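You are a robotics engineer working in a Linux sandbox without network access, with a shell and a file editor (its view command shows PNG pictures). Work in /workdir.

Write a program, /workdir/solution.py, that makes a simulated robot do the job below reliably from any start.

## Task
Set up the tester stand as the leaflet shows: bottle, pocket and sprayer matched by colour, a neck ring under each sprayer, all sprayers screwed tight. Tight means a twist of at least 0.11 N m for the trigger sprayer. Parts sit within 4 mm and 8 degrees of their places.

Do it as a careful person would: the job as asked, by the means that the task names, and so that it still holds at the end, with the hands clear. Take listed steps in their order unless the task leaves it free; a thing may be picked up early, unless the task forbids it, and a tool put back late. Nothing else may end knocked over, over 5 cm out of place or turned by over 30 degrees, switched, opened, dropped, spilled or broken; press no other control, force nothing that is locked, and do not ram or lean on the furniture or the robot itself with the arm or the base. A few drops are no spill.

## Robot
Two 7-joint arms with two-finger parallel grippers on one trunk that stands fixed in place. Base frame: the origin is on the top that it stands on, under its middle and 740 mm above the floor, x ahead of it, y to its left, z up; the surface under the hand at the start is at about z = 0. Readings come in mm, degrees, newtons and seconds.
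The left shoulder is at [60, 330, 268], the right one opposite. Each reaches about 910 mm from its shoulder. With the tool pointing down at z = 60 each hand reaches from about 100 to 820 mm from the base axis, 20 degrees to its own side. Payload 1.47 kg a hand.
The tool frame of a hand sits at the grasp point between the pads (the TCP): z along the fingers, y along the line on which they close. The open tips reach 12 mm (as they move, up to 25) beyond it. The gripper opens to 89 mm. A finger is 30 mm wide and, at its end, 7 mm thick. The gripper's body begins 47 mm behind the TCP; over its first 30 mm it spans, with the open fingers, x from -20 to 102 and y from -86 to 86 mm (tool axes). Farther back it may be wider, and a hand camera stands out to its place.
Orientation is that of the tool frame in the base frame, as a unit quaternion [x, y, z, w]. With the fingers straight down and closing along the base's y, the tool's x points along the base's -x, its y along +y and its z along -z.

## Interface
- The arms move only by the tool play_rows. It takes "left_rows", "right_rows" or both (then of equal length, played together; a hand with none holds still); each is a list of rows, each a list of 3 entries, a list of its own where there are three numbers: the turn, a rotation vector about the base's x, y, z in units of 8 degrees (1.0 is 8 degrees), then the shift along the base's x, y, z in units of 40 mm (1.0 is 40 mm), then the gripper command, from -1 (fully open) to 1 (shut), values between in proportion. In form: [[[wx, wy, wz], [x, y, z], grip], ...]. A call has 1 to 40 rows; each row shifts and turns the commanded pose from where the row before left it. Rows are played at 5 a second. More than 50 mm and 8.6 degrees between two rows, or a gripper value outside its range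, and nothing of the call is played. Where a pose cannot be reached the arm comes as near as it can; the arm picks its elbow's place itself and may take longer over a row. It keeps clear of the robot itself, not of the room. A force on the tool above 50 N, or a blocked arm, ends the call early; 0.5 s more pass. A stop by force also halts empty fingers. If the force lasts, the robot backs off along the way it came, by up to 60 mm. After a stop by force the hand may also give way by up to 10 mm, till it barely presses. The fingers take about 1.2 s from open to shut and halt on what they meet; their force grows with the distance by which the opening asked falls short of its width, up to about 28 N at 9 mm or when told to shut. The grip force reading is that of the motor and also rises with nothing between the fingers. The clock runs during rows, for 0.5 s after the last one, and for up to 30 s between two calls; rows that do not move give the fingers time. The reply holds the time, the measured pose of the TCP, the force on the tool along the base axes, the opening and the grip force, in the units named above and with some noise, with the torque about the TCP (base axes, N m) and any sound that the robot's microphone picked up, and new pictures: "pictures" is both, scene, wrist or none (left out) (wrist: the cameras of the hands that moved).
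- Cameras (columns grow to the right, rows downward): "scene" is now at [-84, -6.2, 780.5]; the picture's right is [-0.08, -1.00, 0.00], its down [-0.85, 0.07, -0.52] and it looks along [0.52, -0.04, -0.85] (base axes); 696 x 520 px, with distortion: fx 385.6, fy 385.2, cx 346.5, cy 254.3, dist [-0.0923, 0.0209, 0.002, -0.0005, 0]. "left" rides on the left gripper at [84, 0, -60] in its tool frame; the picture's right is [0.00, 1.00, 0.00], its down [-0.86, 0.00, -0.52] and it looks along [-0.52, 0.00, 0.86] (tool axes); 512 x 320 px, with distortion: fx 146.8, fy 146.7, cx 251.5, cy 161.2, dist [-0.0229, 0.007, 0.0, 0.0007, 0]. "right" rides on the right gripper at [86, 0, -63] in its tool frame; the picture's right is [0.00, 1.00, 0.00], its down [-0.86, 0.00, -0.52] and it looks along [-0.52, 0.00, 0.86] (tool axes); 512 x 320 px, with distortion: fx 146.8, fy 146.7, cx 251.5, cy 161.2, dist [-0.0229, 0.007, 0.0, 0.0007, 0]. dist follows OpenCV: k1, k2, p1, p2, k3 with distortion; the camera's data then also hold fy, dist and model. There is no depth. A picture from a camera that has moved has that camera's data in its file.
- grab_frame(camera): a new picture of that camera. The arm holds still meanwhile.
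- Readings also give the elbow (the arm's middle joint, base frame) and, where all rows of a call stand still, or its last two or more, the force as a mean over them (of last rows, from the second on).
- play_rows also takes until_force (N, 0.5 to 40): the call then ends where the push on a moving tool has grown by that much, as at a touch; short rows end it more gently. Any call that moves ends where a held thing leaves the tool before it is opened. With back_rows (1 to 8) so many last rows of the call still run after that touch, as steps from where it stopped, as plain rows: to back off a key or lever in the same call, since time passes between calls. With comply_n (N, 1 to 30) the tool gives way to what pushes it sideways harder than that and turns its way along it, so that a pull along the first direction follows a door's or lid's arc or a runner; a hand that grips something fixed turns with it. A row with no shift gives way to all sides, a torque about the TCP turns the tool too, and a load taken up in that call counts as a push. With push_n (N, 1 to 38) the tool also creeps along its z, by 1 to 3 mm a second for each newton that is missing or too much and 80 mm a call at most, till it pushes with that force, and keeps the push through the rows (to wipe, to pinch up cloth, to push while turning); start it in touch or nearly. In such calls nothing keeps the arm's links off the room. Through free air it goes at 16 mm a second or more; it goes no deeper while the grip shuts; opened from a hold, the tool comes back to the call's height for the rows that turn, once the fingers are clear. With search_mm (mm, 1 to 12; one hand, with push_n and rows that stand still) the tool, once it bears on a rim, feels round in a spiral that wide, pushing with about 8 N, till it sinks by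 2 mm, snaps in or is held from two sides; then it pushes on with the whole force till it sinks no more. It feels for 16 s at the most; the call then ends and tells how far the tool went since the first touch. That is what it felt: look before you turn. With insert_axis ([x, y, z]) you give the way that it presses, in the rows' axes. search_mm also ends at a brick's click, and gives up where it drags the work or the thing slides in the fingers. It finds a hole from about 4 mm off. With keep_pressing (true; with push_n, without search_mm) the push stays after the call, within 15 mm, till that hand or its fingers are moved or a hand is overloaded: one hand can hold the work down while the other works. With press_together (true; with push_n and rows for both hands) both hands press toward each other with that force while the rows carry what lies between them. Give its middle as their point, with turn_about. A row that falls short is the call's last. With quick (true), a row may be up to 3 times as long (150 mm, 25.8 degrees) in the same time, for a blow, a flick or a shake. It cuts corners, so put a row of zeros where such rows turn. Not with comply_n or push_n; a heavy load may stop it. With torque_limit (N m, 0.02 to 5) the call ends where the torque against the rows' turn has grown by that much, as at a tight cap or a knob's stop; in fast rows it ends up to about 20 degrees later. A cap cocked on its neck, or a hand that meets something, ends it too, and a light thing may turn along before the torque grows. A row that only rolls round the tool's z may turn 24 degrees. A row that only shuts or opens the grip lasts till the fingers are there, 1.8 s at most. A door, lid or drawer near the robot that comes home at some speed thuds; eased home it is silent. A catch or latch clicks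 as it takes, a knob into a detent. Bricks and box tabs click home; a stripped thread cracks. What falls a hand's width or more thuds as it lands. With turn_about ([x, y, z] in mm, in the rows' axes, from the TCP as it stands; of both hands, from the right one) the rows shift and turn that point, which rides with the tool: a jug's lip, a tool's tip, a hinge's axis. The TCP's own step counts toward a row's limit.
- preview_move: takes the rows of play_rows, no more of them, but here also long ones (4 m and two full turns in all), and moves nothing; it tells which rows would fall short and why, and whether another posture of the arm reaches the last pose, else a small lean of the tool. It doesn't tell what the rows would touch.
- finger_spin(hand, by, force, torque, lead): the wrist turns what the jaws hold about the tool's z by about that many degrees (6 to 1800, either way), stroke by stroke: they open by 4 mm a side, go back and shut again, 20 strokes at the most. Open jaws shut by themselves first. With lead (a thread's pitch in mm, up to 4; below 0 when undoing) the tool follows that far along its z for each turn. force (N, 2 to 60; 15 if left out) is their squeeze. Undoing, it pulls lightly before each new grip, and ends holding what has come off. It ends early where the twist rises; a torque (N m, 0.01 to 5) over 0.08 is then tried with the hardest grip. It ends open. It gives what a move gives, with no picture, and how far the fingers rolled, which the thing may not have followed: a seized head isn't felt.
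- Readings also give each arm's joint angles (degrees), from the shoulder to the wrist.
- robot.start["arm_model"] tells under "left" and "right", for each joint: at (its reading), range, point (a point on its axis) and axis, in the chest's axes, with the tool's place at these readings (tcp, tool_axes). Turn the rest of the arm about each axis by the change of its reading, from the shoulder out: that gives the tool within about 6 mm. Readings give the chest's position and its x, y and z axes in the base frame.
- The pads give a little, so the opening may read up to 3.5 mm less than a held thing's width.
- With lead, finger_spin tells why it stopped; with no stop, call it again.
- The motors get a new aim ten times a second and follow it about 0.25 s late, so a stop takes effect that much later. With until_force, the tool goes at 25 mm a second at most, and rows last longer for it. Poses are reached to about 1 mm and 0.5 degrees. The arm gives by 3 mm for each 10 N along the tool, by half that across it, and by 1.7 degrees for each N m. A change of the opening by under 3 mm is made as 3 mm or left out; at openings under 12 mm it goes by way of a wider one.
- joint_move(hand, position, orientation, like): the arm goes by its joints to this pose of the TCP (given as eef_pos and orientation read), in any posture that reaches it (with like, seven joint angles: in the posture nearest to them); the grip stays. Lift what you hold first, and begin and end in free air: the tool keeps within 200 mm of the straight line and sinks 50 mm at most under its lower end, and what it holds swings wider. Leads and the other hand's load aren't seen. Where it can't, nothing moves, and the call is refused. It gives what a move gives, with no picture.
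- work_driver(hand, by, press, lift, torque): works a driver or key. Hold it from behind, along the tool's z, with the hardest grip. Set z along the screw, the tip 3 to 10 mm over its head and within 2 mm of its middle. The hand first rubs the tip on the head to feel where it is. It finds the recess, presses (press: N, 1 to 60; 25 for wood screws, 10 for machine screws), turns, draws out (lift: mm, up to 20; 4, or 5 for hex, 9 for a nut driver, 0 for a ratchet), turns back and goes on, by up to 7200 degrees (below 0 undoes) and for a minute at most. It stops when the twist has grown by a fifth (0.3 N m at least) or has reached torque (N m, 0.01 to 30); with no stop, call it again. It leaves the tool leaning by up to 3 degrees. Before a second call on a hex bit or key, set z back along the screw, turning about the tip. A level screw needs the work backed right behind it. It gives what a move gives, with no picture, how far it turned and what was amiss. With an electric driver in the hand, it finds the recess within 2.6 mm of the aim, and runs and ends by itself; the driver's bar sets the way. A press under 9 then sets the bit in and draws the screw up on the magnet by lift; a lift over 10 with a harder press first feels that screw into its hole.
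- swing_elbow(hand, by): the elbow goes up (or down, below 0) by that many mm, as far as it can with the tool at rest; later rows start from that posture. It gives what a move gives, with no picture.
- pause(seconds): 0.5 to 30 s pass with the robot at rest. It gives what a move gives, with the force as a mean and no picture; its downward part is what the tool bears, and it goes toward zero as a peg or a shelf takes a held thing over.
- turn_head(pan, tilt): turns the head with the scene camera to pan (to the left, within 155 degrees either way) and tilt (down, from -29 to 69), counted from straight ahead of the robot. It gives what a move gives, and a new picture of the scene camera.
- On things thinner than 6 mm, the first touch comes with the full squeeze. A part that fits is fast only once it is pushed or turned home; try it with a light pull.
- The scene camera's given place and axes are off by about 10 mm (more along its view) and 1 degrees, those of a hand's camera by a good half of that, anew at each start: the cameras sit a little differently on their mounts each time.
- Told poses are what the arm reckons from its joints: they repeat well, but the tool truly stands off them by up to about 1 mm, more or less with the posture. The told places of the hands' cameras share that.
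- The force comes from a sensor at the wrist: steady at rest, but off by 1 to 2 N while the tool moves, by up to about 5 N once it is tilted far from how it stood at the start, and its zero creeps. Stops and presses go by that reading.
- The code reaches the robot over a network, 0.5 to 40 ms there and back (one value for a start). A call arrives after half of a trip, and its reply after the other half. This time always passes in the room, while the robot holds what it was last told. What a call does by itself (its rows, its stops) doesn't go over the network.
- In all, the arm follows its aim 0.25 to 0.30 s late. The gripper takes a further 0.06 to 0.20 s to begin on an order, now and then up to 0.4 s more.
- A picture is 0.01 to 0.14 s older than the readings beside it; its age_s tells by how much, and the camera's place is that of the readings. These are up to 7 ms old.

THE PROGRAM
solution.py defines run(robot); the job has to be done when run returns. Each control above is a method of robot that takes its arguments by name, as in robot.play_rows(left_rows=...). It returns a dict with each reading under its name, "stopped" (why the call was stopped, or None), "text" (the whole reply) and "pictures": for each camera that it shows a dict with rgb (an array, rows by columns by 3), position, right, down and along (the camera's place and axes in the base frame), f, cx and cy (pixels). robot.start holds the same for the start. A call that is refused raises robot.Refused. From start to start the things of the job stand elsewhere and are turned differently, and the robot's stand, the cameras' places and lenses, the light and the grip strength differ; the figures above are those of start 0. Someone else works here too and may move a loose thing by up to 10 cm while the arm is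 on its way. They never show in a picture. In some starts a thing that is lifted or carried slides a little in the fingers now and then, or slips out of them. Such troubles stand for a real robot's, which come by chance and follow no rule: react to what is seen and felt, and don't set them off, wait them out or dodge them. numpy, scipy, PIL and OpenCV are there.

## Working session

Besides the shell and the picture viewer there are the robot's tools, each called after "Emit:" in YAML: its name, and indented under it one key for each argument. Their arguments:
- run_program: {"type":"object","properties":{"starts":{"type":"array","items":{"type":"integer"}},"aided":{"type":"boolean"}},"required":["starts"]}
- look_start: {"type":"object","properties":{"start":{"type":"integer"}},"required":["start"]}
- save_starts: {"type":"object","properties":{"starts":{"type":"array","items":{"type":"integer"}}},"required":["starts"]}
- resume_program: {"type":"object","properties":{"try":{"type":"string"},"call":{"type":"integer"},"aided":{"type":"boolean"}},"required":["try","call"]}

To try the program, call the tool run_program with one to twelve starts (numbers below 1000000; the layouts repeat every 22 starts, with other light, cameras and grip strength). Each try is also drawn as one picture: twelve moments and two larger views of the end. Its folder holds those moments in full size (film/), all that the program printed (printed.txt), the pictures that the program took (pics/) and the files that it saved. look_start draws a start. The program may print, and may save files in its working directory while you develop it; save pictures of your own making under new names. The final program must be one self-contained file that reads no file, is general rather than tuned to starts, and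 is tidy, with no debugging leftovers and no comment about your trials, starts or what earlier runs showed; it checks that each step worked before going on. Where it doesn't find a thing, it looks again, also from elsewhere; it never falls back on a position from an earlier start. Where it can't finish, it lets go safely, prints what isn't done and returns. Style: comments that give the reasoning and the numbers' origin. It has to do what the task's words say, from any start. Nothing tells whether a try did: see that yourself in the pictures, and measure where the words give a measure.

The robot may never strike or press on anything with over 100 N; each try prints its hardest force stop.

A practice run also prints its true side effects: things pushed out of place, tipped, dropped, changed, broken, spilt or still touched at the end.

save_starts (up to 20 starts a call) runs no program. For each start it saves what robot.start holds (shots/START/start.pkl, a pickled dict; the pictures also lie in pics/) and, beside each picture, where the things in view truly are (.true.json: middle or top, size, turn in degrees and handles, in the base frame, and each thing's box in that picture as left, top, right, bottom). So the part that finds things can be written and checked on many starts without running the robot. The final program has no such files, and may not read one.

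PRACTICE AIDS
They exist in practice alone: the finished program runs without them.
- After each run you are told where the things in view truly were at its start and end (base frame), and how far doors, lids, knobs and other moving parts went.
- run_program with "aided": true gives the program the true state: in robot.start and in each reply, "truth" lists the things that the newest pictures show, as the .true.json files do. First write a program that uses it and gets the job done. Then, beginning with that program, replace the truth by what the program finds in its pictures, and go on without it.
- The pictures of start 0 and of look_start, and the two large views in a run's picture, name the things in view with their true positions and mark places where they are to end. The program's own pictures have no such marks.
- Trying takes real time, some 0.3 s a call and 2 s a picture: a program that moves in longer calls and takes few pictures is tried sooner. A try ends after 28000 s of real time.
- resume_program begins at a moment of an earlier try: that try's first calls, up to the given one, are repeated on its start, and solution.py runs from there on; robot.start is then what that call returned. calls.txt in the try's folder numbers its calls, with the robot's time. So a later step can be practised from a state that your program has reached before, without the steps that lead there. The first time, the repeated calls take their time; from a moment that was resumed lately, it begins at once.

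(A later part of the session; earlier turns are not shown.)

```bash
cd /workdir/dev; cat s8_hands.py
```

```text
from s7_bench import *  #DEV

# ---------------------------------------------------------------- picking up and handing over

# The tool's pose in the thing's frame, and whether the thing can be put in its place with this grasp.
Grasp = collections.namedtuple('Grasp', 'pose width cost placing')
Pick = collections.namedtuple('Pick', 'hand grasp opening')
BACK = shift(z=-80)     # from here the hand camera has the grasp point in the middle of its picture
# How far each kind goes down from where it first meets its place.
ENTRY = {'bottle': POCKET_DEPTH, 'ring': MOUTH - SHOULDER, 'sprayer': TUBE + 3, 'post': SOCKET_DEPTH,
         'sign': SIGN_DEPTH}
HOVER = 12.0


def grasps_at(tips, approach, closing, width, yaws=(0,), tilts=(0,), cost=0.0, placing=False):
    """Grasps with the fingertips at tips, turned about the thing's z, and tilted both ways about the closing line.

    Tilted, the leading corner of a finger (30 mm wide) keeps that depth and moves toward the middle.
    """
    grasps = []
    for yaw, tilt, side in itertools.product(yaws, {*tilts, *np.negative(tilts)}, (1, -1)):
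        axes, slope = np.eye(4), math.sin(math.radians(tilt))
        axes[:3, :3] = np.c_[np.cross(closing, approach) * side, closing * side, approach]
        pose = turn(Z, yaw) @ at(tips, axes) @ shift(12 * slope, 0, -15 * abs(slope)) @ turn(Y, tilt)
        grasps.append(Grasp(pose @ shift(z=-tip_depth(width)), width, cost + abs(tilt) / 15, placing))
    return grasps


@functools.cache
def grasps_of(kind):
    """Tilted grasps reach under the rack, and near an arm's foot, where its elbow cannot fold enough."""
    half_round, both_sides = range(0, 180, 15), (0, 180)
    if kind == 'bottle':        # by the neck; by the body if it has fallen over
        return (grasps_at(Z * (SHOULDER + 3), -Z, Y, 24, half_round, (0, 20, 35), placing=True)
                + grasps_at((12, 0, 70), X, Y, 63.4, both_sides, (0, 30, 45))
                + grasps_at((0, 12, 70), Y, X, 42, both_sides, (0, 30, 45)))
    if kind == 'ring':          # upright, upside down and on its side
        return (grasps_at(Z * 3, -Z, Y, 39.5, half_round, (0, 15, 28), placing=True)
                + grasps_at(Z * 3, -Z, Y, 39.5, half_round, (45, 58))
                + grasps_at(Z * 15, Z, Y, 40.7, half_round, (0, 35, 45, 58)))
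    if kind == 'sprayer':
        # With the camera at the nozzle's end, the trigger would hide the tube.
        grasps = [grasp for grasp in grasps_at(Z * 29, -Z, Y, 26, placing=True) if grasp.pose[0, 0] > 0]
        for z, yaw, beyond in itertools.product((-30, -52, -74, -95), (0, 25, -25, 45, -45), (12, 7)):
            grasps += grasps_at((0, beyond, z), Y, X, 4.2, (yaw, yaw + 180), (0, 20, 40, 60),
                                abs(yaw) / 12 + abs(z + 45) / 50 + 6 / beyond)
        for side, beyond in itertools.product((1, -1), (9, 2)):     # by the head, only to draw it into the open
            grasps += grasps_at((-8.4, beyond * side, 41), Y * side, X, 76, (0,), (0, 20, 40, 60), 6 + 4 / beyond)
            grasps += grasps_at((19, beyond * side, 27), Y * side, Z, 53.5, (0,), (0, 20, 40), 7 + 4 / beyond)
        return grasps
    if kind == 'post':
        grasps = [grasp for end in (1, -1) for grasp in grasps_at(Z * 92 * end, -Z * end, Y, 16, (0, 90), placing=True)]
        for z in (0, 35, -35, 70, -70):
            grasps += grasps_at((5, 0, z), X, Y, 16, range(0, 360, 90), (0, 25, 45), abs(z) / 40)
        return grasps
    return (grasps_at(Z * 57, -Z, X, 4.6, tilts=(0, 20, 40, 55), placing=True)
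            + grasps_at((7, 0, 10), X, Y, 24.7, both_sides, (0, 30, 45)))


def points_down(tool, within):
    return lean(tool) > 180 - within


def off_the_table(tool, opening):
    return (carried_points(opening, None, 4.0) @ tool[2, :3]).min() + tool[2, 3] > 2.3


def untidiness(thing):
    """The rank of the way in which the thing lies; a way that is not listed ranks last."""
    ups = [unit(up) for up, _ in rests_of(thing)]
    near = [any((thing.pose @ alike)[2, :3] @ up > 0.95 for alike in ALIKE[thing.kind]) for up in ups]
    return (near + [True]).index(True)


def handiest_rest(thing, grip, opening):
    """The rank and pose of the handiest way in which the thing can be set down with this grip."""
    for rank, (up, _) in enumerate(rests_of(thing)):
        rest = resting(thing.shape, up)
        rest = min((rest @ alike for alike in ALIKE[thing.kind]), key=lambda pose: (pose @ inverse(grip))[2, 2])
        if points_down(rest @ inverse(grip), 66) and off_the_table(rest @ inverse(grip), opening):
            return rank, rest
    return math.inf, None


def strain(joints):
    """Grows as the last joint nears its limit, the elbow folds up or straightens, or the wrist straightens."""
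    return ((joints[6] / 130) ** 2 + max(joints[3] - 152, 0) / 6 + max(55 - joints[3], 0) / 15
            + max(25 - abs(joints[5]), 0) / 10)


def rights(thing, grasp):
    """Whether a bottle, ring or sign that has fallen over can be set down in a handier way with this grasp."""
    return (thing.kind in ('bottle', 'ring', 'sign')
            and handiest_rest(thing, inverse(grasp.pose), grasp.width)[0] < untidiness(thing))


class Hands:
    """Gets a thing into a hand that can put it in its place."""

    def __init__(self, bench):
        self.bench, self.robot = bench, bench.robot
        self.grasp = None       # how the thing in hand was gripped
        self.righting = False   # whether it was gripped only to be set down the right way up
        self.tried = []         # tool poses that were tried in this step and have not got it done
        DEBUG.hands = self  #DEV

    # ------------------------------------------------------------ planning

    def times_tried(self, tool):
        return sum(apart(tool, pose) < 15 and angle_between(tool, pose) < 12 for pose in self.tried)

    def picks(self, hand, thing):
        """The grasps for which the hand has room and which its arm can reach, best first."""
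        arm, space, ranked = self.robot.arms[hand], self.bench.space(hand, thing), []
        for grasp in grasps_of(thing.kind):
            tool = thing.pose @ grasp.pose
            joints = arm.posture(tool) if points_down(tool, 68) and off_the_table(tool, grasp.width) else None
            for spare in () if joints is None else (22, 12):
                opening = min(grasp.width + spare, WIDE)
                gap = space.gap(moved(tool, carried_points(opening, None, 4.0)), enough=12)
                if gap > 3.5:
                    cost = grasp.cost + 15 / min(gap, 12) + 20 / spare + strain(joints) + 1.5 * self.times_tried(tool)
                    ranked.append((cost, Pick(hand, grasp, opening)))
                if gap >= 12:
                    break
        return [pick for _, pick in sorted(ranked, key=lambda entry: entry[0])]

    def way_out(self, hand, thing, grasp):
        """The shifts by which the gripped thing comes free, or None: a sprayer may lie partly under the rack."""
        if lean(thing.pose) < 30:       # an upright sprayer's tube hangs in the rack
            return [Z * (TUBE + 15 if thing.kind == 'sprayer' else 10)]
        space, lifted = self.bench.space(hand, thing), raised(thing.pose @ grasp.pose, 10)
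        joints, points = space.arm.posture(lifted), moved(inverse(grasp.pose), thing.shape.cloud(4.0)[0])
        for distance, azimuth in [(0, 0), *itertools.product((25, 55, 90, 140), range(0, 360, 20))]:
            aside = moved(turn(Z, azimuth), X * distance)
            corner = shift(*aside) @ lifted
            poses = leg(lifted, corner, 5) + leg(corner, raised(corner, 130), 5)
            # It may lie against something, so its first 10 mm do not count.
            if (all(space.gap(moved(pose, points), enough=4) > 3.5 for pose in poses if apart(pose, lifted) > 10)
                    and joints is not None and space.follow(joints, poses[::3], grasp.width, 3) is not None):
                return [Z * 10, aside, Z * 130] if distance else [Z * 140]
        return None

    def with_a_way(self, hand, thing, picks):
        """Those of picks with a free way there and out again."""
        start, itself = self.robot.joints(hand), Space(self.robot.arms[hand], [thing])
        space, everything = self.bench.space(hand, thing), self.bench.space(hand)
        for pick in picks:
            tool = thing.pose @ pick.grasp.pose
            way = (itself.fits(tool, pick.opening, 1.5) and self.way_out(hand, thing, pick.grasp)
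                   and everything.route(start, tool @ BACK, pick.opening))
            if way and space.follow(way.joints, leg(tool @ BACK, tool), pick.opening, 3) is not None:
                yield pick

    def placement(self, hand, thing, grip, goals):
        """Of the poses in which the thing may end, the one that this hand and grip reach most easily. Or None."""
        arm, options = self.robot.arms[hand], []
        for goal in goals:
            tool = goal @ inverse(grip)
            above = raised(tool, ENTRY[thing.kind] + HOVER)
            joints = arm.posture(above) if points_down(tool, 70) else None
            if joints is not None:
                options.append((strain(joints), joints, leg(above, tool), goal))
        arm_parts = self.bench.parked_parts(other(hand))
        # The fingers go close by the things that carry the place.
        for _, joints, poses, goal in sorted(options, key=lambda option: option[0]):
            hosts = [host for host in self.bench.known() if np.linalg.norm((host.pose - goal)[:2, 3]) < 15]
            if self.bench.space(hand, thing, *hosts, arm_parts=arm_parts).follow(joints, poses, 50, 6) is not None:
                return goal
        return None

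    def meetings(self, giver, thing, grip, opening, goals):
        """Ways for the other hand to take the thing over and place it, as (the giver's pose, the taker's pick)."""
        bench, taker, arms = self.bench, other(giver), self.robot.arms
        alone = Space(arms[taker], [Thing('hand', hand_shape(round(opening)), inverse(grip))])
        picks = [Pick(taker, grasp, grasp.width + 24) for grasp in grasps_of(thing.kind) if grasp.placing and not grasp.cost]
        picks = [pick for pick in picks if alone.fits(pick.grasp.pose, pick.opening, 4, table=False)
                 and self.placement(taker, thing, inverse(pick.grasp.pose), goals) is not None]
        # The farther apart the two hands, the better.
        picks.sort(key=lambda pick: -round(apart(pick.grasp.pose, inverse(grip)), -1))
        space = bench.space(giver, thing)
        for place, pick in itertools.product(MEETING_PLACES, picks[:4]):
            # The two tools make a V, each leaning toward its own side, with the giver's camera uppermost.
            tools = inverse(grip), pick.grasp.pose
            half = math.acos(np.clip(tools[0][:3, 2] @ tools[1][:3, 2], -1, 1)) / 2
            wanted = [(0, -arms[hand].side * math.sin(half), -math.cos(half)) for hand in (giver, taker)]
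            square = turn(Rotation.align_vectors(wanted + [Z], [tools[0][:3, 2], tools[1][:3, 2], tools[0][:3, 0]],
                                                 (1, 1, 0.01))[0].as_rotvec(degrees=True))
            for swing in MEETING_SWINGS:
                pose = shift(*place) @ swing @ square @ shift(*-(tools[0] + tools[1])[:3, 3] / 2)
                give, take = (pose @ tool for tool in tools)
                giving, ready = arms[giver].posture(give), arms[taker].posture(take @ BACK)
                if (giving is None or ready is None or max(strain(giving), strain(ready)) > 2 or self.times_tried(give)
                        or not space.admits([giving], opening, 20, thing.put(grip))):
                    continue
                room = bench.space(taker, thing, arm_parts=[MAST, *arms[giver].parts(giving, give, opening)])
                if (room.follow(ready, leg(take @ BACK, take), pick.opening, 4) is not None
                        and arms[giver].track(giving, leg(give, give @ BACK))):
                    yield give, pick

    def choose(self, things, goals):
        """The thing and pick that lead to one of goals in the fewest steps."""
        picks = functools.cache(self.picks)

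        def options(suits, tries=2):
            for thing in things:
                for hand in self.bench.hands_for(thing.middle()):
                    suited = (pick for pick in picks(hand, thing)
                              if suits(thing, pick.grasp) and self.times_tried(thing.pose @ pick.grasp.pose) < tries)
                    for pick in itertools.islice(self.with_a_way(hand, thing, suited), 8):
                        yield thing, pick, inverse(pick.grasp.pose)

        for thing, pick, grip in options(lambda thing, grasp: grasp.placing):
            if self.placement(pick.hand, thing, grip, goals) is not None:
                return thing, pick
        for thing, pick, _ in options(rights):
            return thing, pick
        for thing, pick, grip in options(lambda thing, grasp: not grasp.placing):
            if any(self.meetings(pick.hand, thing, grip, pick.grasp.width, goals)):
                return thing, pick
        for thing, pick, _ in options(lambda thing, grasp: True, math.inf):       # to move it to a better spot
            return thing, pick
        raise Trouble(f'no hand can get at the {things[0].name}')

    # ------------------------------------------------------------ doing

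    def grip(self, hand, thing, grasp):
        """Goes in from BACK, the last of it by touch, and shuts the fingers."""
        robot, tool = self.robot, thing.pose @ grasp.pose
        robot.go(hand, tool @ shift(z=-42), exact=True)
        if robot.touch(hand, tool, 5) and apart(robot.pose(hand), tool) > 3:
            robot.go(hand, tool @ BACK)
            raise Trouble(f'the {hand} hand touched something on its way to the {thing.name}')
        opening = robot.asked[hand]
        robot.open_to(hand, max(grasp.width - 12, 0))       # 9 mm short of the width gives the full force
        DEBUG.log('  gripped', thing.name, robot.opening(hand), robot.force(hand), (inverse(robot.pose(hand)) @ tool)[:3, 3])  #DEV
        # The pads give by up to 3.5 mm.
        if not max(grasp.width - 5, 0.5) < robot.opening(hand) < grasp.width + 4:
            robot.open_to(hand, opening)
            robot.go(hand, tool @ BACK)
            raise Trouble(f'the {hand} hand did not get hold of the {thing.name}')
        # Shutting, the pads draw the thing to the middle between them and turn it square to them.
        missed = inverse(robot.pose(hand)) @ tool
        self.grasp = grasp
        self.bench.grips[hand] = thing, twist(np.r_[missed[:3, 3], rotvec(missed)] * (1, 0, 1, 0, 1, 0)) @ inverse(grasp.pose)

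    def take(self, things, goals):
        """Grips one of things and tells with which hand. It looks again on arrival, as things get moved."""
        bench, robot = self.bench, self.robot
        for _ in range(5):
            if all(thing.pose is None for thing in things):
                bench.seek(things[0])
            bench.seek_all()
            thing, (hand, grasp, opening) = self.choose([thing for thing in things if thing.pose is not None], goals)
            DEBUG.tag = 'pick'; DEBUG.log('pick', thing.name, hand, (thing.pose @ grasp.pose)[:3, 3], f'tilt {180 - lean(thing.pose @ grasp.pose):.0f}', opening, grasp.cost)  #DEV
            planned = thing.pose
            self.tried.append(planned @ grasp.pose)
            robot.open_to(hand, opening)
            bench.travel(hand, planned @ grasp.pose @ BACK)
            views = [robot.view(hand)]
            if not bench.refresh(views, thing):
                self.tried.pop()
                bench.find(views, around(planned[:3, 3], 300))
            elif offset(thing, planned, thing.pose) < 10 and bench.space(hand, thing).fits(thing.pose @ grasp.pose, opening, 2):
                self.righting = rights(thing, grasp)
                self.grip(hand, thing, grasp)
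                return hand
        raise Trouble(f'the {thing.name} was never where it had been seen')

    def pick_up(self, things, goals):
        """Lifts one of things by touch, and puts it back if it catches on something. Tells with which hand."""
        hand = self.take(things, goals)
        robot, thing, way = self.robot, self.bench.grips[hand][0], []
        for step in self.way_out(hand, thing, self.grasp) or [Z * 140]:
            DEBUG.log('  way out', step) if not step[2] else 0  #DEV
            way.append(robot.pose(hand))
            if robot.touch(hand, shift(*step) @ way[-1], 8):
                if robot.holds(hand):
                    for pose in reversed(way):
                        robot.touch(hand, pose, 5)
                    self.let_go(hand)
                raise Trouble(f'the {thing.name} did not come free')
        return hand

    def let_go(self, hand):
        self.bench.known()
        del self.bench.grips[hand]
        self.robot.open_to(hand, min(self.robot.opening(hand) + 20, WIDE))
        self.robot.go(hand, self.robot.pose(hand) @ shift(z=-60))

    def hand_over(self, giver, goals):
        """Tells whether there was a way."""
        bench, robot, taker = self.bench, self.robot, other(giver)
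        thing, grip = bench.grips[giver]
        bench.park(taker)
        space = bench.space(giver)
        for give, pick in self.meetings(giver, thing, grip, robot.opening(giver), goals):
            if bench.route(giver, give, space):
                break
        else:
            return False
        DEBUG.tag = 'over'; DEBUG.log('hand over', thing.name, give[:3, 3])  #DEV
        self.tried.append(give)
        robot.open_to(taker, pick.opening)
        bench.travel(giver, give)
        for _ in range(3):
            ready = robot.pose(giver) @ bench.grips[giver][1] @ pick.grasp.pose @ BACK
            bench.travel(taker, ready)
            bench.measure(giver, robot.view(taker), ACROSS_HAND)
            bench.known()
            if apart(thing.pose @ pick.grasp.pose @ BACK, ready) < 10:
                break
        self.grip(taker, thing, pick.grasp)
        self.let_go(giver)
        bench.park(giver)
        return True

    def set_down(self, hand):
        """Puts the held thing on a free spot that both hands reach with ease, or an upright sprayer in the rack."""
        bench, robot = self.bench, self.robot
        thing, grip = bench.grips[hand]
        space, rest = bench.space(hand), handiest_rest(thing, grip, robot.opening(hand))[1]
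        if rest is None:
            hover = TUBE + HOVER
            poses = [hole for hole in bench.rack_holes() if space.gap(moved(hole, [Z * 30])) > 25]
        else:
            hover, spots = 25, sorted(itertools.product(range(140, 580, 40), range(-520, 560, 40)),
                                      key=lambda spot: math.dist(spot, (260, 0)))
            poses = (shift(*spot) @ turn(Z, yaw) @ rest for spot in spots for yaw in range(0, 360, 45))
            poses = (pose for pose in poses if space.gap(thing.put(pose).points(), enough=50) > 45)
        for tool in (pose @ inverse(grip) for pose in poses):
            joints = None if self.times_tried(tool) else space.arm.posture(tool)
            if joints is not None and strain(joints) < 2 and bench.route(hand, raised(tool, hover), space):
                DEBUG.log('set down', thing.name, (tool @ grip)[:3, 3], f'lean {lean(tool @ grip):.0f}')  #DEV
                self.tried.append(tool)
                bench.travel(hand, raised(tool, hover))
                robot.touch(hand, raised(tool, -1), 3)
                if apart(robot.pose(hand), tool) > 15:
                    raise Trouble(f'the {thing.name} met something on its way down')
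                return self.let_go(hand)
        raise Trouble(f'there is no free spot for the {thing.name}')

    def fetch(self, things, goals):
        """Gives the hand that holds one of things, and the pose among goals in which it can put it."""
        bench = self.bench
        for _ in range(7):
            hand = next(iter(bench.grips), None) or self.pick_up(things, goals)
            goal = self.placement(hand, *bench.grips[hand], goals) if self.grasp.placing else None
            if goal is not None:
                return hand, goal
            if self.grasp.placing or self.righting or not self.hand_over(hand, goals):
                self.set_down(hand)
        raise Trouble(f'no hand gets the {things[0].name} to its place')

    def recover(self):
        """After trouble: notes what has left the fingers, frees what is not carried and gets the hands some room."""
        bench, robot = self.bench, self.robot
        robot.call('pause', seconds=2)      # for what fell to come to rest
        bench.known()
        for hand in HANDS:
            if hand in bench.grips:
                robot.open_to(hand, robot.asked[hand])      # a stop halts the fingers; empty ones now shut
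            if hand in bench.grips and not robot.holds(hand):
                DEBUG.log('  dropped', robot.pose(hand)[:3, 3], [(t['centre'], t['tilt']) for t in DEBUG.truth if bench.grips[hand][0].kind in t['name']])  #DEV
                bench.forget(bench.grips.pop(hand)[0])
            elif hand not in bench.grips and robot.holds(hand):
                robot.open_to(hand, min(robot.opening(hand) + 16, WIDE))
        if len(bench.grips) == 2:       # the giver's grasp is the older one
            self.let_go(next(iter(bench.grips)))
        for hand in HANDS:
            if not bench.space(hand, arm_parts=[MAST]).fits(robot.pose(hand), robot.opening(hand), 10, bench.load(hand)):
                bench.back_off(hand)


# Hand-overs are made low and in front of the stand if there is room, so that little can fall far.
MEETING_PLACES = [(x, y, z) for z in (230, 320, 410) for x in (260, 350, 440) for y in (0, -110, 110)]
MEETING_SWINGS = [turn(Z, yaw) @ turn(Y, -pitch) @ turn(X, roll)
                  for pitch in (0, 30, -30, 60) for yaw, roll in ((0, 0), (0, 20), (0, -20), (25, 0), (-25, 0))]
```

```bash
cd /workdir/dev; cat s9_job.py
```

```text
from s8_hands import *  #DEV

# ---------------------------------------------------------------- the job

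THREADED = MOUTH - 4    # the height of a sprayer's collar on its bottle where the thread takes
# From there the seal is met after 1050 degrees; its twist grows to about 0.18 N m at the stop, at 1080.
SEAL, TIGHT_AT, PITCH = 1050.0, 1076.0, 3.0
TIGHT = 0.155           # N m: the 0.11 asked for, the thread's own friction and the sensor's noise
CLEAR_OF_HEAD = 42.0    # an opening that passes a sprayer's head and does not reach its neighbours
SEATED = (1.5, 1.5, 0.3, 0.5, 0.5, 2)       # how far a thing that is in place may be from where it is thought
ATTEMPTS = 8

Step = collections.namedtuple('Step', 'words things host seat')


class Job:
    def __init__(self, controls):
        controls = DEBUG.wrap(controls)  #DEV
        self.robot = Robot(controls)
        self.bench = Bench(self.robot)
        self.hands = Hands(self.bench)
        self.screwed = {}       # how far each sprayer on a bottle has been turned, till it is tight
        self.failures = collections.Counter()
        DEBUG.job = self; DEBUG.restore(self)  #DEV

    # ------------------------------------------------------------ putting a thing in its place

    def line_up(self, hand, host, seat):
        """Brings the held thing over its seat on host; gives the tool's pose for the seat itself.

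        Both are measured in one picture, so that most of the camera's error drops out.
        """
        bench, robot = self.bench, self.robot
        thing, seen = bench.grips[hand][0], host.put(host.pose)
        height = ENTRY[thing.kind] + HOVER
        for _ in range(3):
            bench.travel(hand, raised(seen.pose @ seat, height) @ inverse(bench.grips[hand][1]))
            view = robot.view(hand)
            bench.measure(hand, view, IN_HAND)
            seen.pose = host.pose
            fit([view], [seen], bench.known(host), SEATED)
            if match([view], seen, bench.known(host))[0] < GONE / 2:
                raise Trouble(f'the {host.name} is not to be seen under the {thing.name}')
            miss = offset(thing, thing.pose, raised(seen.pose @ seat, height))
            DEBUG.log('  line up', host.name, seen.middle() - host.middle(), match([view], seen, bench.known(host))[0], 'miss', miss, DEBUG.off(robot, seen))  #DEV
            if miss < 4:
                break
        return seen.pose @ seat @ inverse(bench.grips[hand][1])

    def lower(self, hand, tool, force=5):
        """Goes down till it touches, at most 4 mm past tool; tells how far short of tool it ended."""
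        robot = self.robot
        robot.touch(hand, raised(tool, -4), force)
        DEBUG.log('  lowered', (robot.pose(hand) - tool)[:3, 3], robot.force(hand))  #DEV
        if not robot.holds(hand):
            raise Trouble(f'the {hand} hand has lost its load')
        return (robot.pose(hand) - tool)[2, 3]

    def has_caught(self, hand, sprayer):
        """Whether the held sprayer has taken the thread: then a lift of less than a pocket's depth takes the bottle along."""
        bench, robot, lift = self.bench, self.robot, 24
        bottle, landed, qualities = bench.bottles[sprayer.colour], robot.pose(hand), []
        robot.touch(hand, raised(landed, lift), 8)
        view = robot.view(hand)
        others = [thing for thing in bench.known(bottle) if thing.kind != 'ring']
        for height in (0, lift):
            seen = bottle.put(raised(bottle.pose, height))
            fit([view], [seen], others, SEATED)
            qualities.append(match([view], seen, others)[0])
        DEBUG.log('  caught?', np.array(qualities))  #DEV
        self.lower(hand, landed)
        return qualities[1] > qualities[0]

    def feel_in(self, hand, tool, rim, enough):
        """Lowers the held thing over a rim, that high over its seat, till it is less than enough short of tool.

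        Where it lands on the rim, the torque at the wrist tells on which side. A ring, collar or socket is
        then moved toward that side, a bottle or post away from it. It is lifted for that, as it would
        drag a loose bottle or post along.
        """
        robot, (thing, grip) = self.robot, self.bench.grips[hand]
        step = {'bottle': -1.6, 'post': -1.0}.get(thing.kind, 1.0)
        # The arm's give makes some 10 N of 5.5 mm. So much under its edge would swing a bottle in the fingers.
        press = 3.5 if thing.kind == 'bottle' else 5.5
        for attempt in itertools.count():
            robot.go(hand, raised(tool, rim + 4), exact=True)
            free = robot.wrench(hand)
            rim = self.lower(hand, tool)
            # A sprayer that has slid in the fingers takes the thread sooner than reckoned.
            if rim < enough or (attempt and thing.kind == 'sprayer' and self.has_caught(hand, thing)):
                return
            if attempt == 7:
                robot.go(hand, raised(tool, ENTRY[thing.kind] + HOVER))
                raise Trouble(f'the {thing.name} does not go in')
            landed = robot.pose(hand)
            robot.play(hand, leg(landed, raised(landed, -press)), rest=0)
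            force, torque = robot.wrench(hand) - free
            pressed = robot.pose(hand)
            axis = (pressed @ grip - pressed)[:3, 3]
            if thing.kind != 'sprayer':
                axis[2] = moved(pressed @ grip, thing.shape.corners)[:, 2].min() - pressed[2, 3]
            side = ((axis[2] * force + 1000 * np.cross(Z, torque)) / max(force[2], 1) - axis) * (1, 1, 0)
            # A pocket's bevels twist a bottle that is askew toward the way in which it fits.
            couple = torque[2] - np.cross(axis + side, force)[2] / 1000
            yaw = 2.5 * np.sign(couple) if thing.kind in ('bottle', 'post') and abs(couple) > 0.05 else 0
            DEBUG.log('  pressed', (pressed - tool)[:3, 3], force, torque, 'side', side, couple, yaw)  #DEV
            if force[2] > 2:
                middle = shift(*(landed @ grip)[:3, 3])
                tool = (shift(*unit(side) * step * (yaw == 0)) @ middle @ turn(Z, yaw) @ inverse(middle)
                        @ at((*landed[:2, 3], tool[2, 3]), tool))
                robot.go(hand, raised(landed, 2))

    def put(self, things, host, seat):
        """Puts one of things on its seat, which is given in the host's frame."""
        bench, robot, kind = self.bench, self.robot, things[0].kind
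        goals = [host.pose @ seat @ alike for alike in ALIKE[kind]]
        for thing in things:        # what slipped out over its place may have fallen right into it
            if thing in bench.bound_for and kind != 'sprayer' and not bench.grips:
                bench.seek(thing)
                if any(apart(thing.pose, goal) < 3.5 and angle_between(thing.pose, goal) < 10 for goal in goals):
                    return bench.fixed.add(thing)
        hand, goal = self.hands.fetch(things, goals)
        thing = bench.grips[hand][0]
        bench.bound_for[thing] = goal
        DEBUG.tag = 'place'  #DEV
        tool = self.line_up(hand, host, inverse(host.pose) @ goal)
        if kind == 'sprayer':       # first the tube goes into the mouth, then the collar over the neck
            robot.go(hand, raised(tool, ENTRY[kind] + 6), exact=True)
            if self.lower(hand, raised(tool, 20), 3) > 0:
                robot.go(hand, raised(tool, ENTRY[kind] + HOVER))
                raise Trouble("the tube missed the bottle's mouth")
            self.feel_in(hand, tool, MOUTH - THREADED + 1, 2.2)
            held = robot.pose(hand) @ bench.grips[hand][1]
            bench.grips[hand] = thing, inverse(robot.pose(hand)) @ raised(held, (goal - held)[2, 3])
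            self.screwed[thing] = 0.0
        else:
            # A thing that has slid in the fingers is seated that much sooner.
            self.feel_in(hand, tool, ENTRY[kind] + 2, 10)
            self.hands.let_go(hand)
            self.check(hand, thing, goal)

    def check(self, hand, thing, goal):
        """Looks whether the thing is at goal, and if so counts it as placed."""
        bench = self.bench
        DEBUG.tag = 'check'  #DEV
        view, thing.pose = self.robot.view(hand), goal
        fit([view], [thing], bench.known(thing), SEATED)
        quality = match([view], thing, bench.known(thing))[0]
        DEBUG.log('placed', thing.name, thing.middle() - thing.put(goal).middle(), rotvec(thing.pose @ inverse(goal)), quality, DEBUG.off(self.robot, thing), 't', self.robot.reading['time'])  #DEV
        if quality < GONE:
            bench.forget(thing)
            raise Trouble(f'the {thing.name} is not in its place')
        bench.fixed.add(thing)

    # ------------------------------------------------------------ screwing

    def swivel(self, hand, sprayer, angle, **options):
        """Turns the gripped sprayer clockwise about its own axis; tells why it was stopped, if it was."""
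        robot, axis = self.robot, shift(*sprayer.pose[:3, 3])
        start, count = robot.pose(hand), math.ceil(abs(angle) / 8)
        poses = [axis @ turn(Z, -angle * (k + 1) / count) @ inverse(axis) @ start for k in range(count)]
        stopped = robot.play(hand, poses, **options)
        turned = angle / 2 + wrap(heading(start) - heading(robot.pose(hand)) - angle / 2)
        rise = PITCH * (max(self.screwed[sprayer], 0) - max(self.screwed[sprayer] + turned, 0)) / 360
        sprayer.pose = axis @ shift(z=rise) @ turn(Z, -turned) @ inverse(axis) @ sprayer.pose
        self.screwed[sprayer] += turned
        return stopped

    def regrip(self, hand, sprayer, sense):
        """Lets go of the head and takes it again half a turn back; it is oblong, so less will not do."""
        robot, shut = self.robot, self.robot.asked[hand]
        tool = sprayer.pose @ grasps_of('sprayer')[0].pose
        tool = max((tool @ half for half in HALF_TURNS), key=lambda pose: -pose[:3, 0] @ robot.pose(hand)[:3, 0])
        robot.open_to(hand, CLEAR_OF_HEAD)
        clear = raised(robot.pose(hand), 34)
        robot.play(hand, leg(robot.pose(hand), clear) + [clear @ turn(Z, -20 * k * sense) for k in range(1, 10)], rest=0)
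        robot.go(hand, raised(tool, 34))
        robot.go(hand, tool, exact=True)
        robot.open_to(hand, shut)
        if not robot.holds(hand):
            raise Trouble(f'the {hand} hand did not get hold of the {sprayer.name} again')

    def wind(self, hand, sprayer, up_to, **options):
        """Turns the sprayer till its count is up_to or it is stopped, in strokes as long as the wrist allows."""
        robot, sense = self.robot, np.sign(up_to - self.screwed[sprayer])
        for _ in range(12):
            tool, left = robot.pose(hand), abs(up_to - self.screwed[sprayer])
            room = max(angle for angle in range(0, 260, 20) if robot.arms[hand].track(
                robot.joints(hand), [tool @ turn(Z, part * sense) for part in range(20, angle + 1, 20)]))
            last = left + 50 <= room        # the last stroke leaves room for tightening
            stroke = left if last else min(room, left - 20)
            stopped = stroke > 0 and self.swivel(hand, sprayer, stroke * sense, **options)
            DEBUG.log('  stroke', self.screwed[sprayer], (robot.pose(hand) - sprayer.pose)[:3, 3], robot.force(hand), robot.torque(hand)[2], robot.joints(hand)[6], robot.opening(hand), (stopped or '')[:60])  #DEV
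            if last or stopped:
                return
            self.regrip(hand, sprayer, sense)
        raise Trouble(f'the {hand} wrist has no room to turn the {sprayer.name}')

    def tighten(self, hand, sprayer, zero):
        """A stop by torque backs off again, so the end is felt for in small steps; tells whether it came."""
        robot, end = self.robot, self.screwed[sprayer] + 45
        while self.screwed[sprayer] < end:
            felt = robot.torque(hand)[2] - zero
            if felt > TIGHT - 0.04:
                felt = robot.wrench(hand)[1, 2] - zero
            DEBUG.log('  tighten', self.screwed[sprayer], felt, heading(sprayer.pose))  #DEV
            if felt > TIGHT:
                return True
            if self.swivel(hand, sprayer, 7 if felt < 0.06 else 2.5):
                raise Trouble(f'the {sprayer.name} is stuck')
        return False

    def screw(self, sprayer, words):
        """Screws the sprayer tight. If that comes at the wrong count, it is cocked or askew, and is undone again."""
        bench, robot = self.bench, self.robot
        hand = next(iter(bench.grips), None) or self.hands.take([sprayer], [self.bench.bound_for[sprayer]])
        bench.known()
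        del bench.grips[hand]       # from here on the bottle carries it
        zero = robot.wrench(hand)[1, 2]
        DEBUG.log('  engaged', sprayer.pose[:3, 3], heading(sprayer.pose), zero)  #DEV
        if self.screwed[sprayer] < SEAL:
            self.wind(hand, sprayer, SEAL, push_n=4, torque_limit=0.15)
        tight = self.tighten(hand, sprayer, zero)
        if not tight:       # the thread may have taken late
            self.wind(hand, sprayer, self.screwed[sprayer] + 400, push_n=4, torque_limit=0.1)
            tight = self.tighten(hand, sprayer, zero)
        # A nozzle that is askew for the third time is left so.
        tolerance = 8 if self.failures[words] < 2 else 180
        if not tight or abs(self.screwed[sprayer] - TIGHT_AT) > tolerance:
            self.screwed[sprayer] = min(self.screwed[sprayer], TIGHT_AT)
            self.wind(hand, sprayer, -60, push_n=1)
            del self.screwed[sprayer]
            raise Trouble(f'the {sprayer.name} did not get tight with its nozzle to the front')
        robot.open_to(hand, CLEAR_OF_HEAD)
        robot.go(hand, raised(robot.pose(hand), 60))
        self.check(hand, sprayer, sprayer.pose)
        del self.screwed[sprayer]

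    # ------------------------------------------------------------ the whole

    def steps(self):
        """What the leaflet still asks for, stage by stage."""
        bench, stages = self.bench, [[], [], [], [], []]
        loose = [ring for ring in bench.rings if ring not in bench.fixed]
        for colour, bottle in bench.bottles.items():
            sprayer, place = bench.sprayers[colour], bench.stand.pose @ shift(*SEATS[colour])
            if bottle not in bench.fixed:
                stages[0].append(Step(f'the {bottle.name} in its pocket', [bottle], bench.stand, shift(*SEATS[colour])))
            if all(ring in loose or apart(ring.pose, raised(place, SHOULDER)) > 20 for ring in bench.rings):
                rings = sorted(loose, key=lambda ring: 0 if ring.pose is None else apart(ring.pose, place))
                stages[1].insert(0, Step(f'a ring on the {bottle.name}', rings, bottle, shift(z=SHOULDER)))
            if sprayer not in bench.fixed:
                # The thread takes wherever it is begun, so the nozzle is set to end up at the front.
                place = bottle.pose if bottle in bench.fixed else place
                seat = inverse(place) @ at(moved(place, Z * THREADED), bench.stand.pose) @ turn(Z, TIGHT_AT)
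                stages[2].append(Step(f'the {sprayer.name} tight on its bottle', [sprayer], bottle, seat))
        if bench.post not in bench.fixed:
            stages[3].append(Step('the post in its socket', [bench.post], bench.stand, shift(z=SOCKET_FLOOR + POST_LENGTH / 2)))
        else:       # of the poses in which it looks the same, the one that is square with the stand
            bench.post.pose = min((bench.post.pose @ alike for alike in ALIKE['post']),
                                  key=lambda pose: angle_between(pose, bench.stand.pose))
        if bench.sign not in bench.fixed:
            stages[4].append(Step('the sign on the post', [bench.sign], bench.post, shift(z=POST_LENGTH / 2 - SIGN_DEPTH)))
        return [stage for stage in stages if stage]

    def work(self):
        bench, hands = self.bench, self.hands
        bench.survey()
        while stages := self.steps():
            # What is in hand is finished first. Else a step that fails waits for the others of its stage,
            # whose things may be in its way.
            begun = [held for held, _ in bench.grips.values()] + list(self.screwed)
            step = min(stages[0], key=lambda step: (not set(begun) & set(step.things), self.failures[step.words] // 3))
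            try:
                if not self.screwed:
                    self.put(step.things, step.host, step.seat)
                if self.screwed:
                    self.screw(step.things[0], step.words)
                hands.tried.clear()
                bench.bound_for.clear()
            except Trouble as trouble:
                DEBUG.log('TROUBLE', step.words, '-', trouble, 't', self.robot.reading['time'])  #DEV
                DEBUG.tag = 'trouble'; self.robot.view('scene')  #DEV
                self.failures[step.words] += 1
                if self.failures[step.words] == ATTEMPTS:
                    raise
                with contextlib.suppress(Trouble):
                    hands.recover()

    def finish(self):
        """Puts down what is still held and takes the hands clear."""
        with contextlib.suppress(Trouble):
            self.hands.recover()
        for hand in [*self.bench.grips] * 3:
            with contextlib.suppress(Trouble):
                if hand in self.bench.grips:
                    self.hands.set_down(hand)
        for hand in HANDS:
            with contextlib.suppress(Trouble):
                if hand in self.bench.grips:        # no spot was found: straight down till it rests
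                    self.robot.touch(hand, at(self.robot.pose(hand)[:3, 3] * (1, 1, 0), self.robot.pose(hand)), 3)
                    self.hands.let_go(hand)
                self.bench.park(hand)


def run(robot):
    job = Job(robot)
    try:
        job.work()
    except Trouble as trouble:
        left = [step.words for stage in job.steps() for step in stage] if job.bench.stand.pose is not None else ['all']
        print(f'Stopped: {trouble}. Not done: {"; ".join(left)}.')
    finally:
        job.finish()
```

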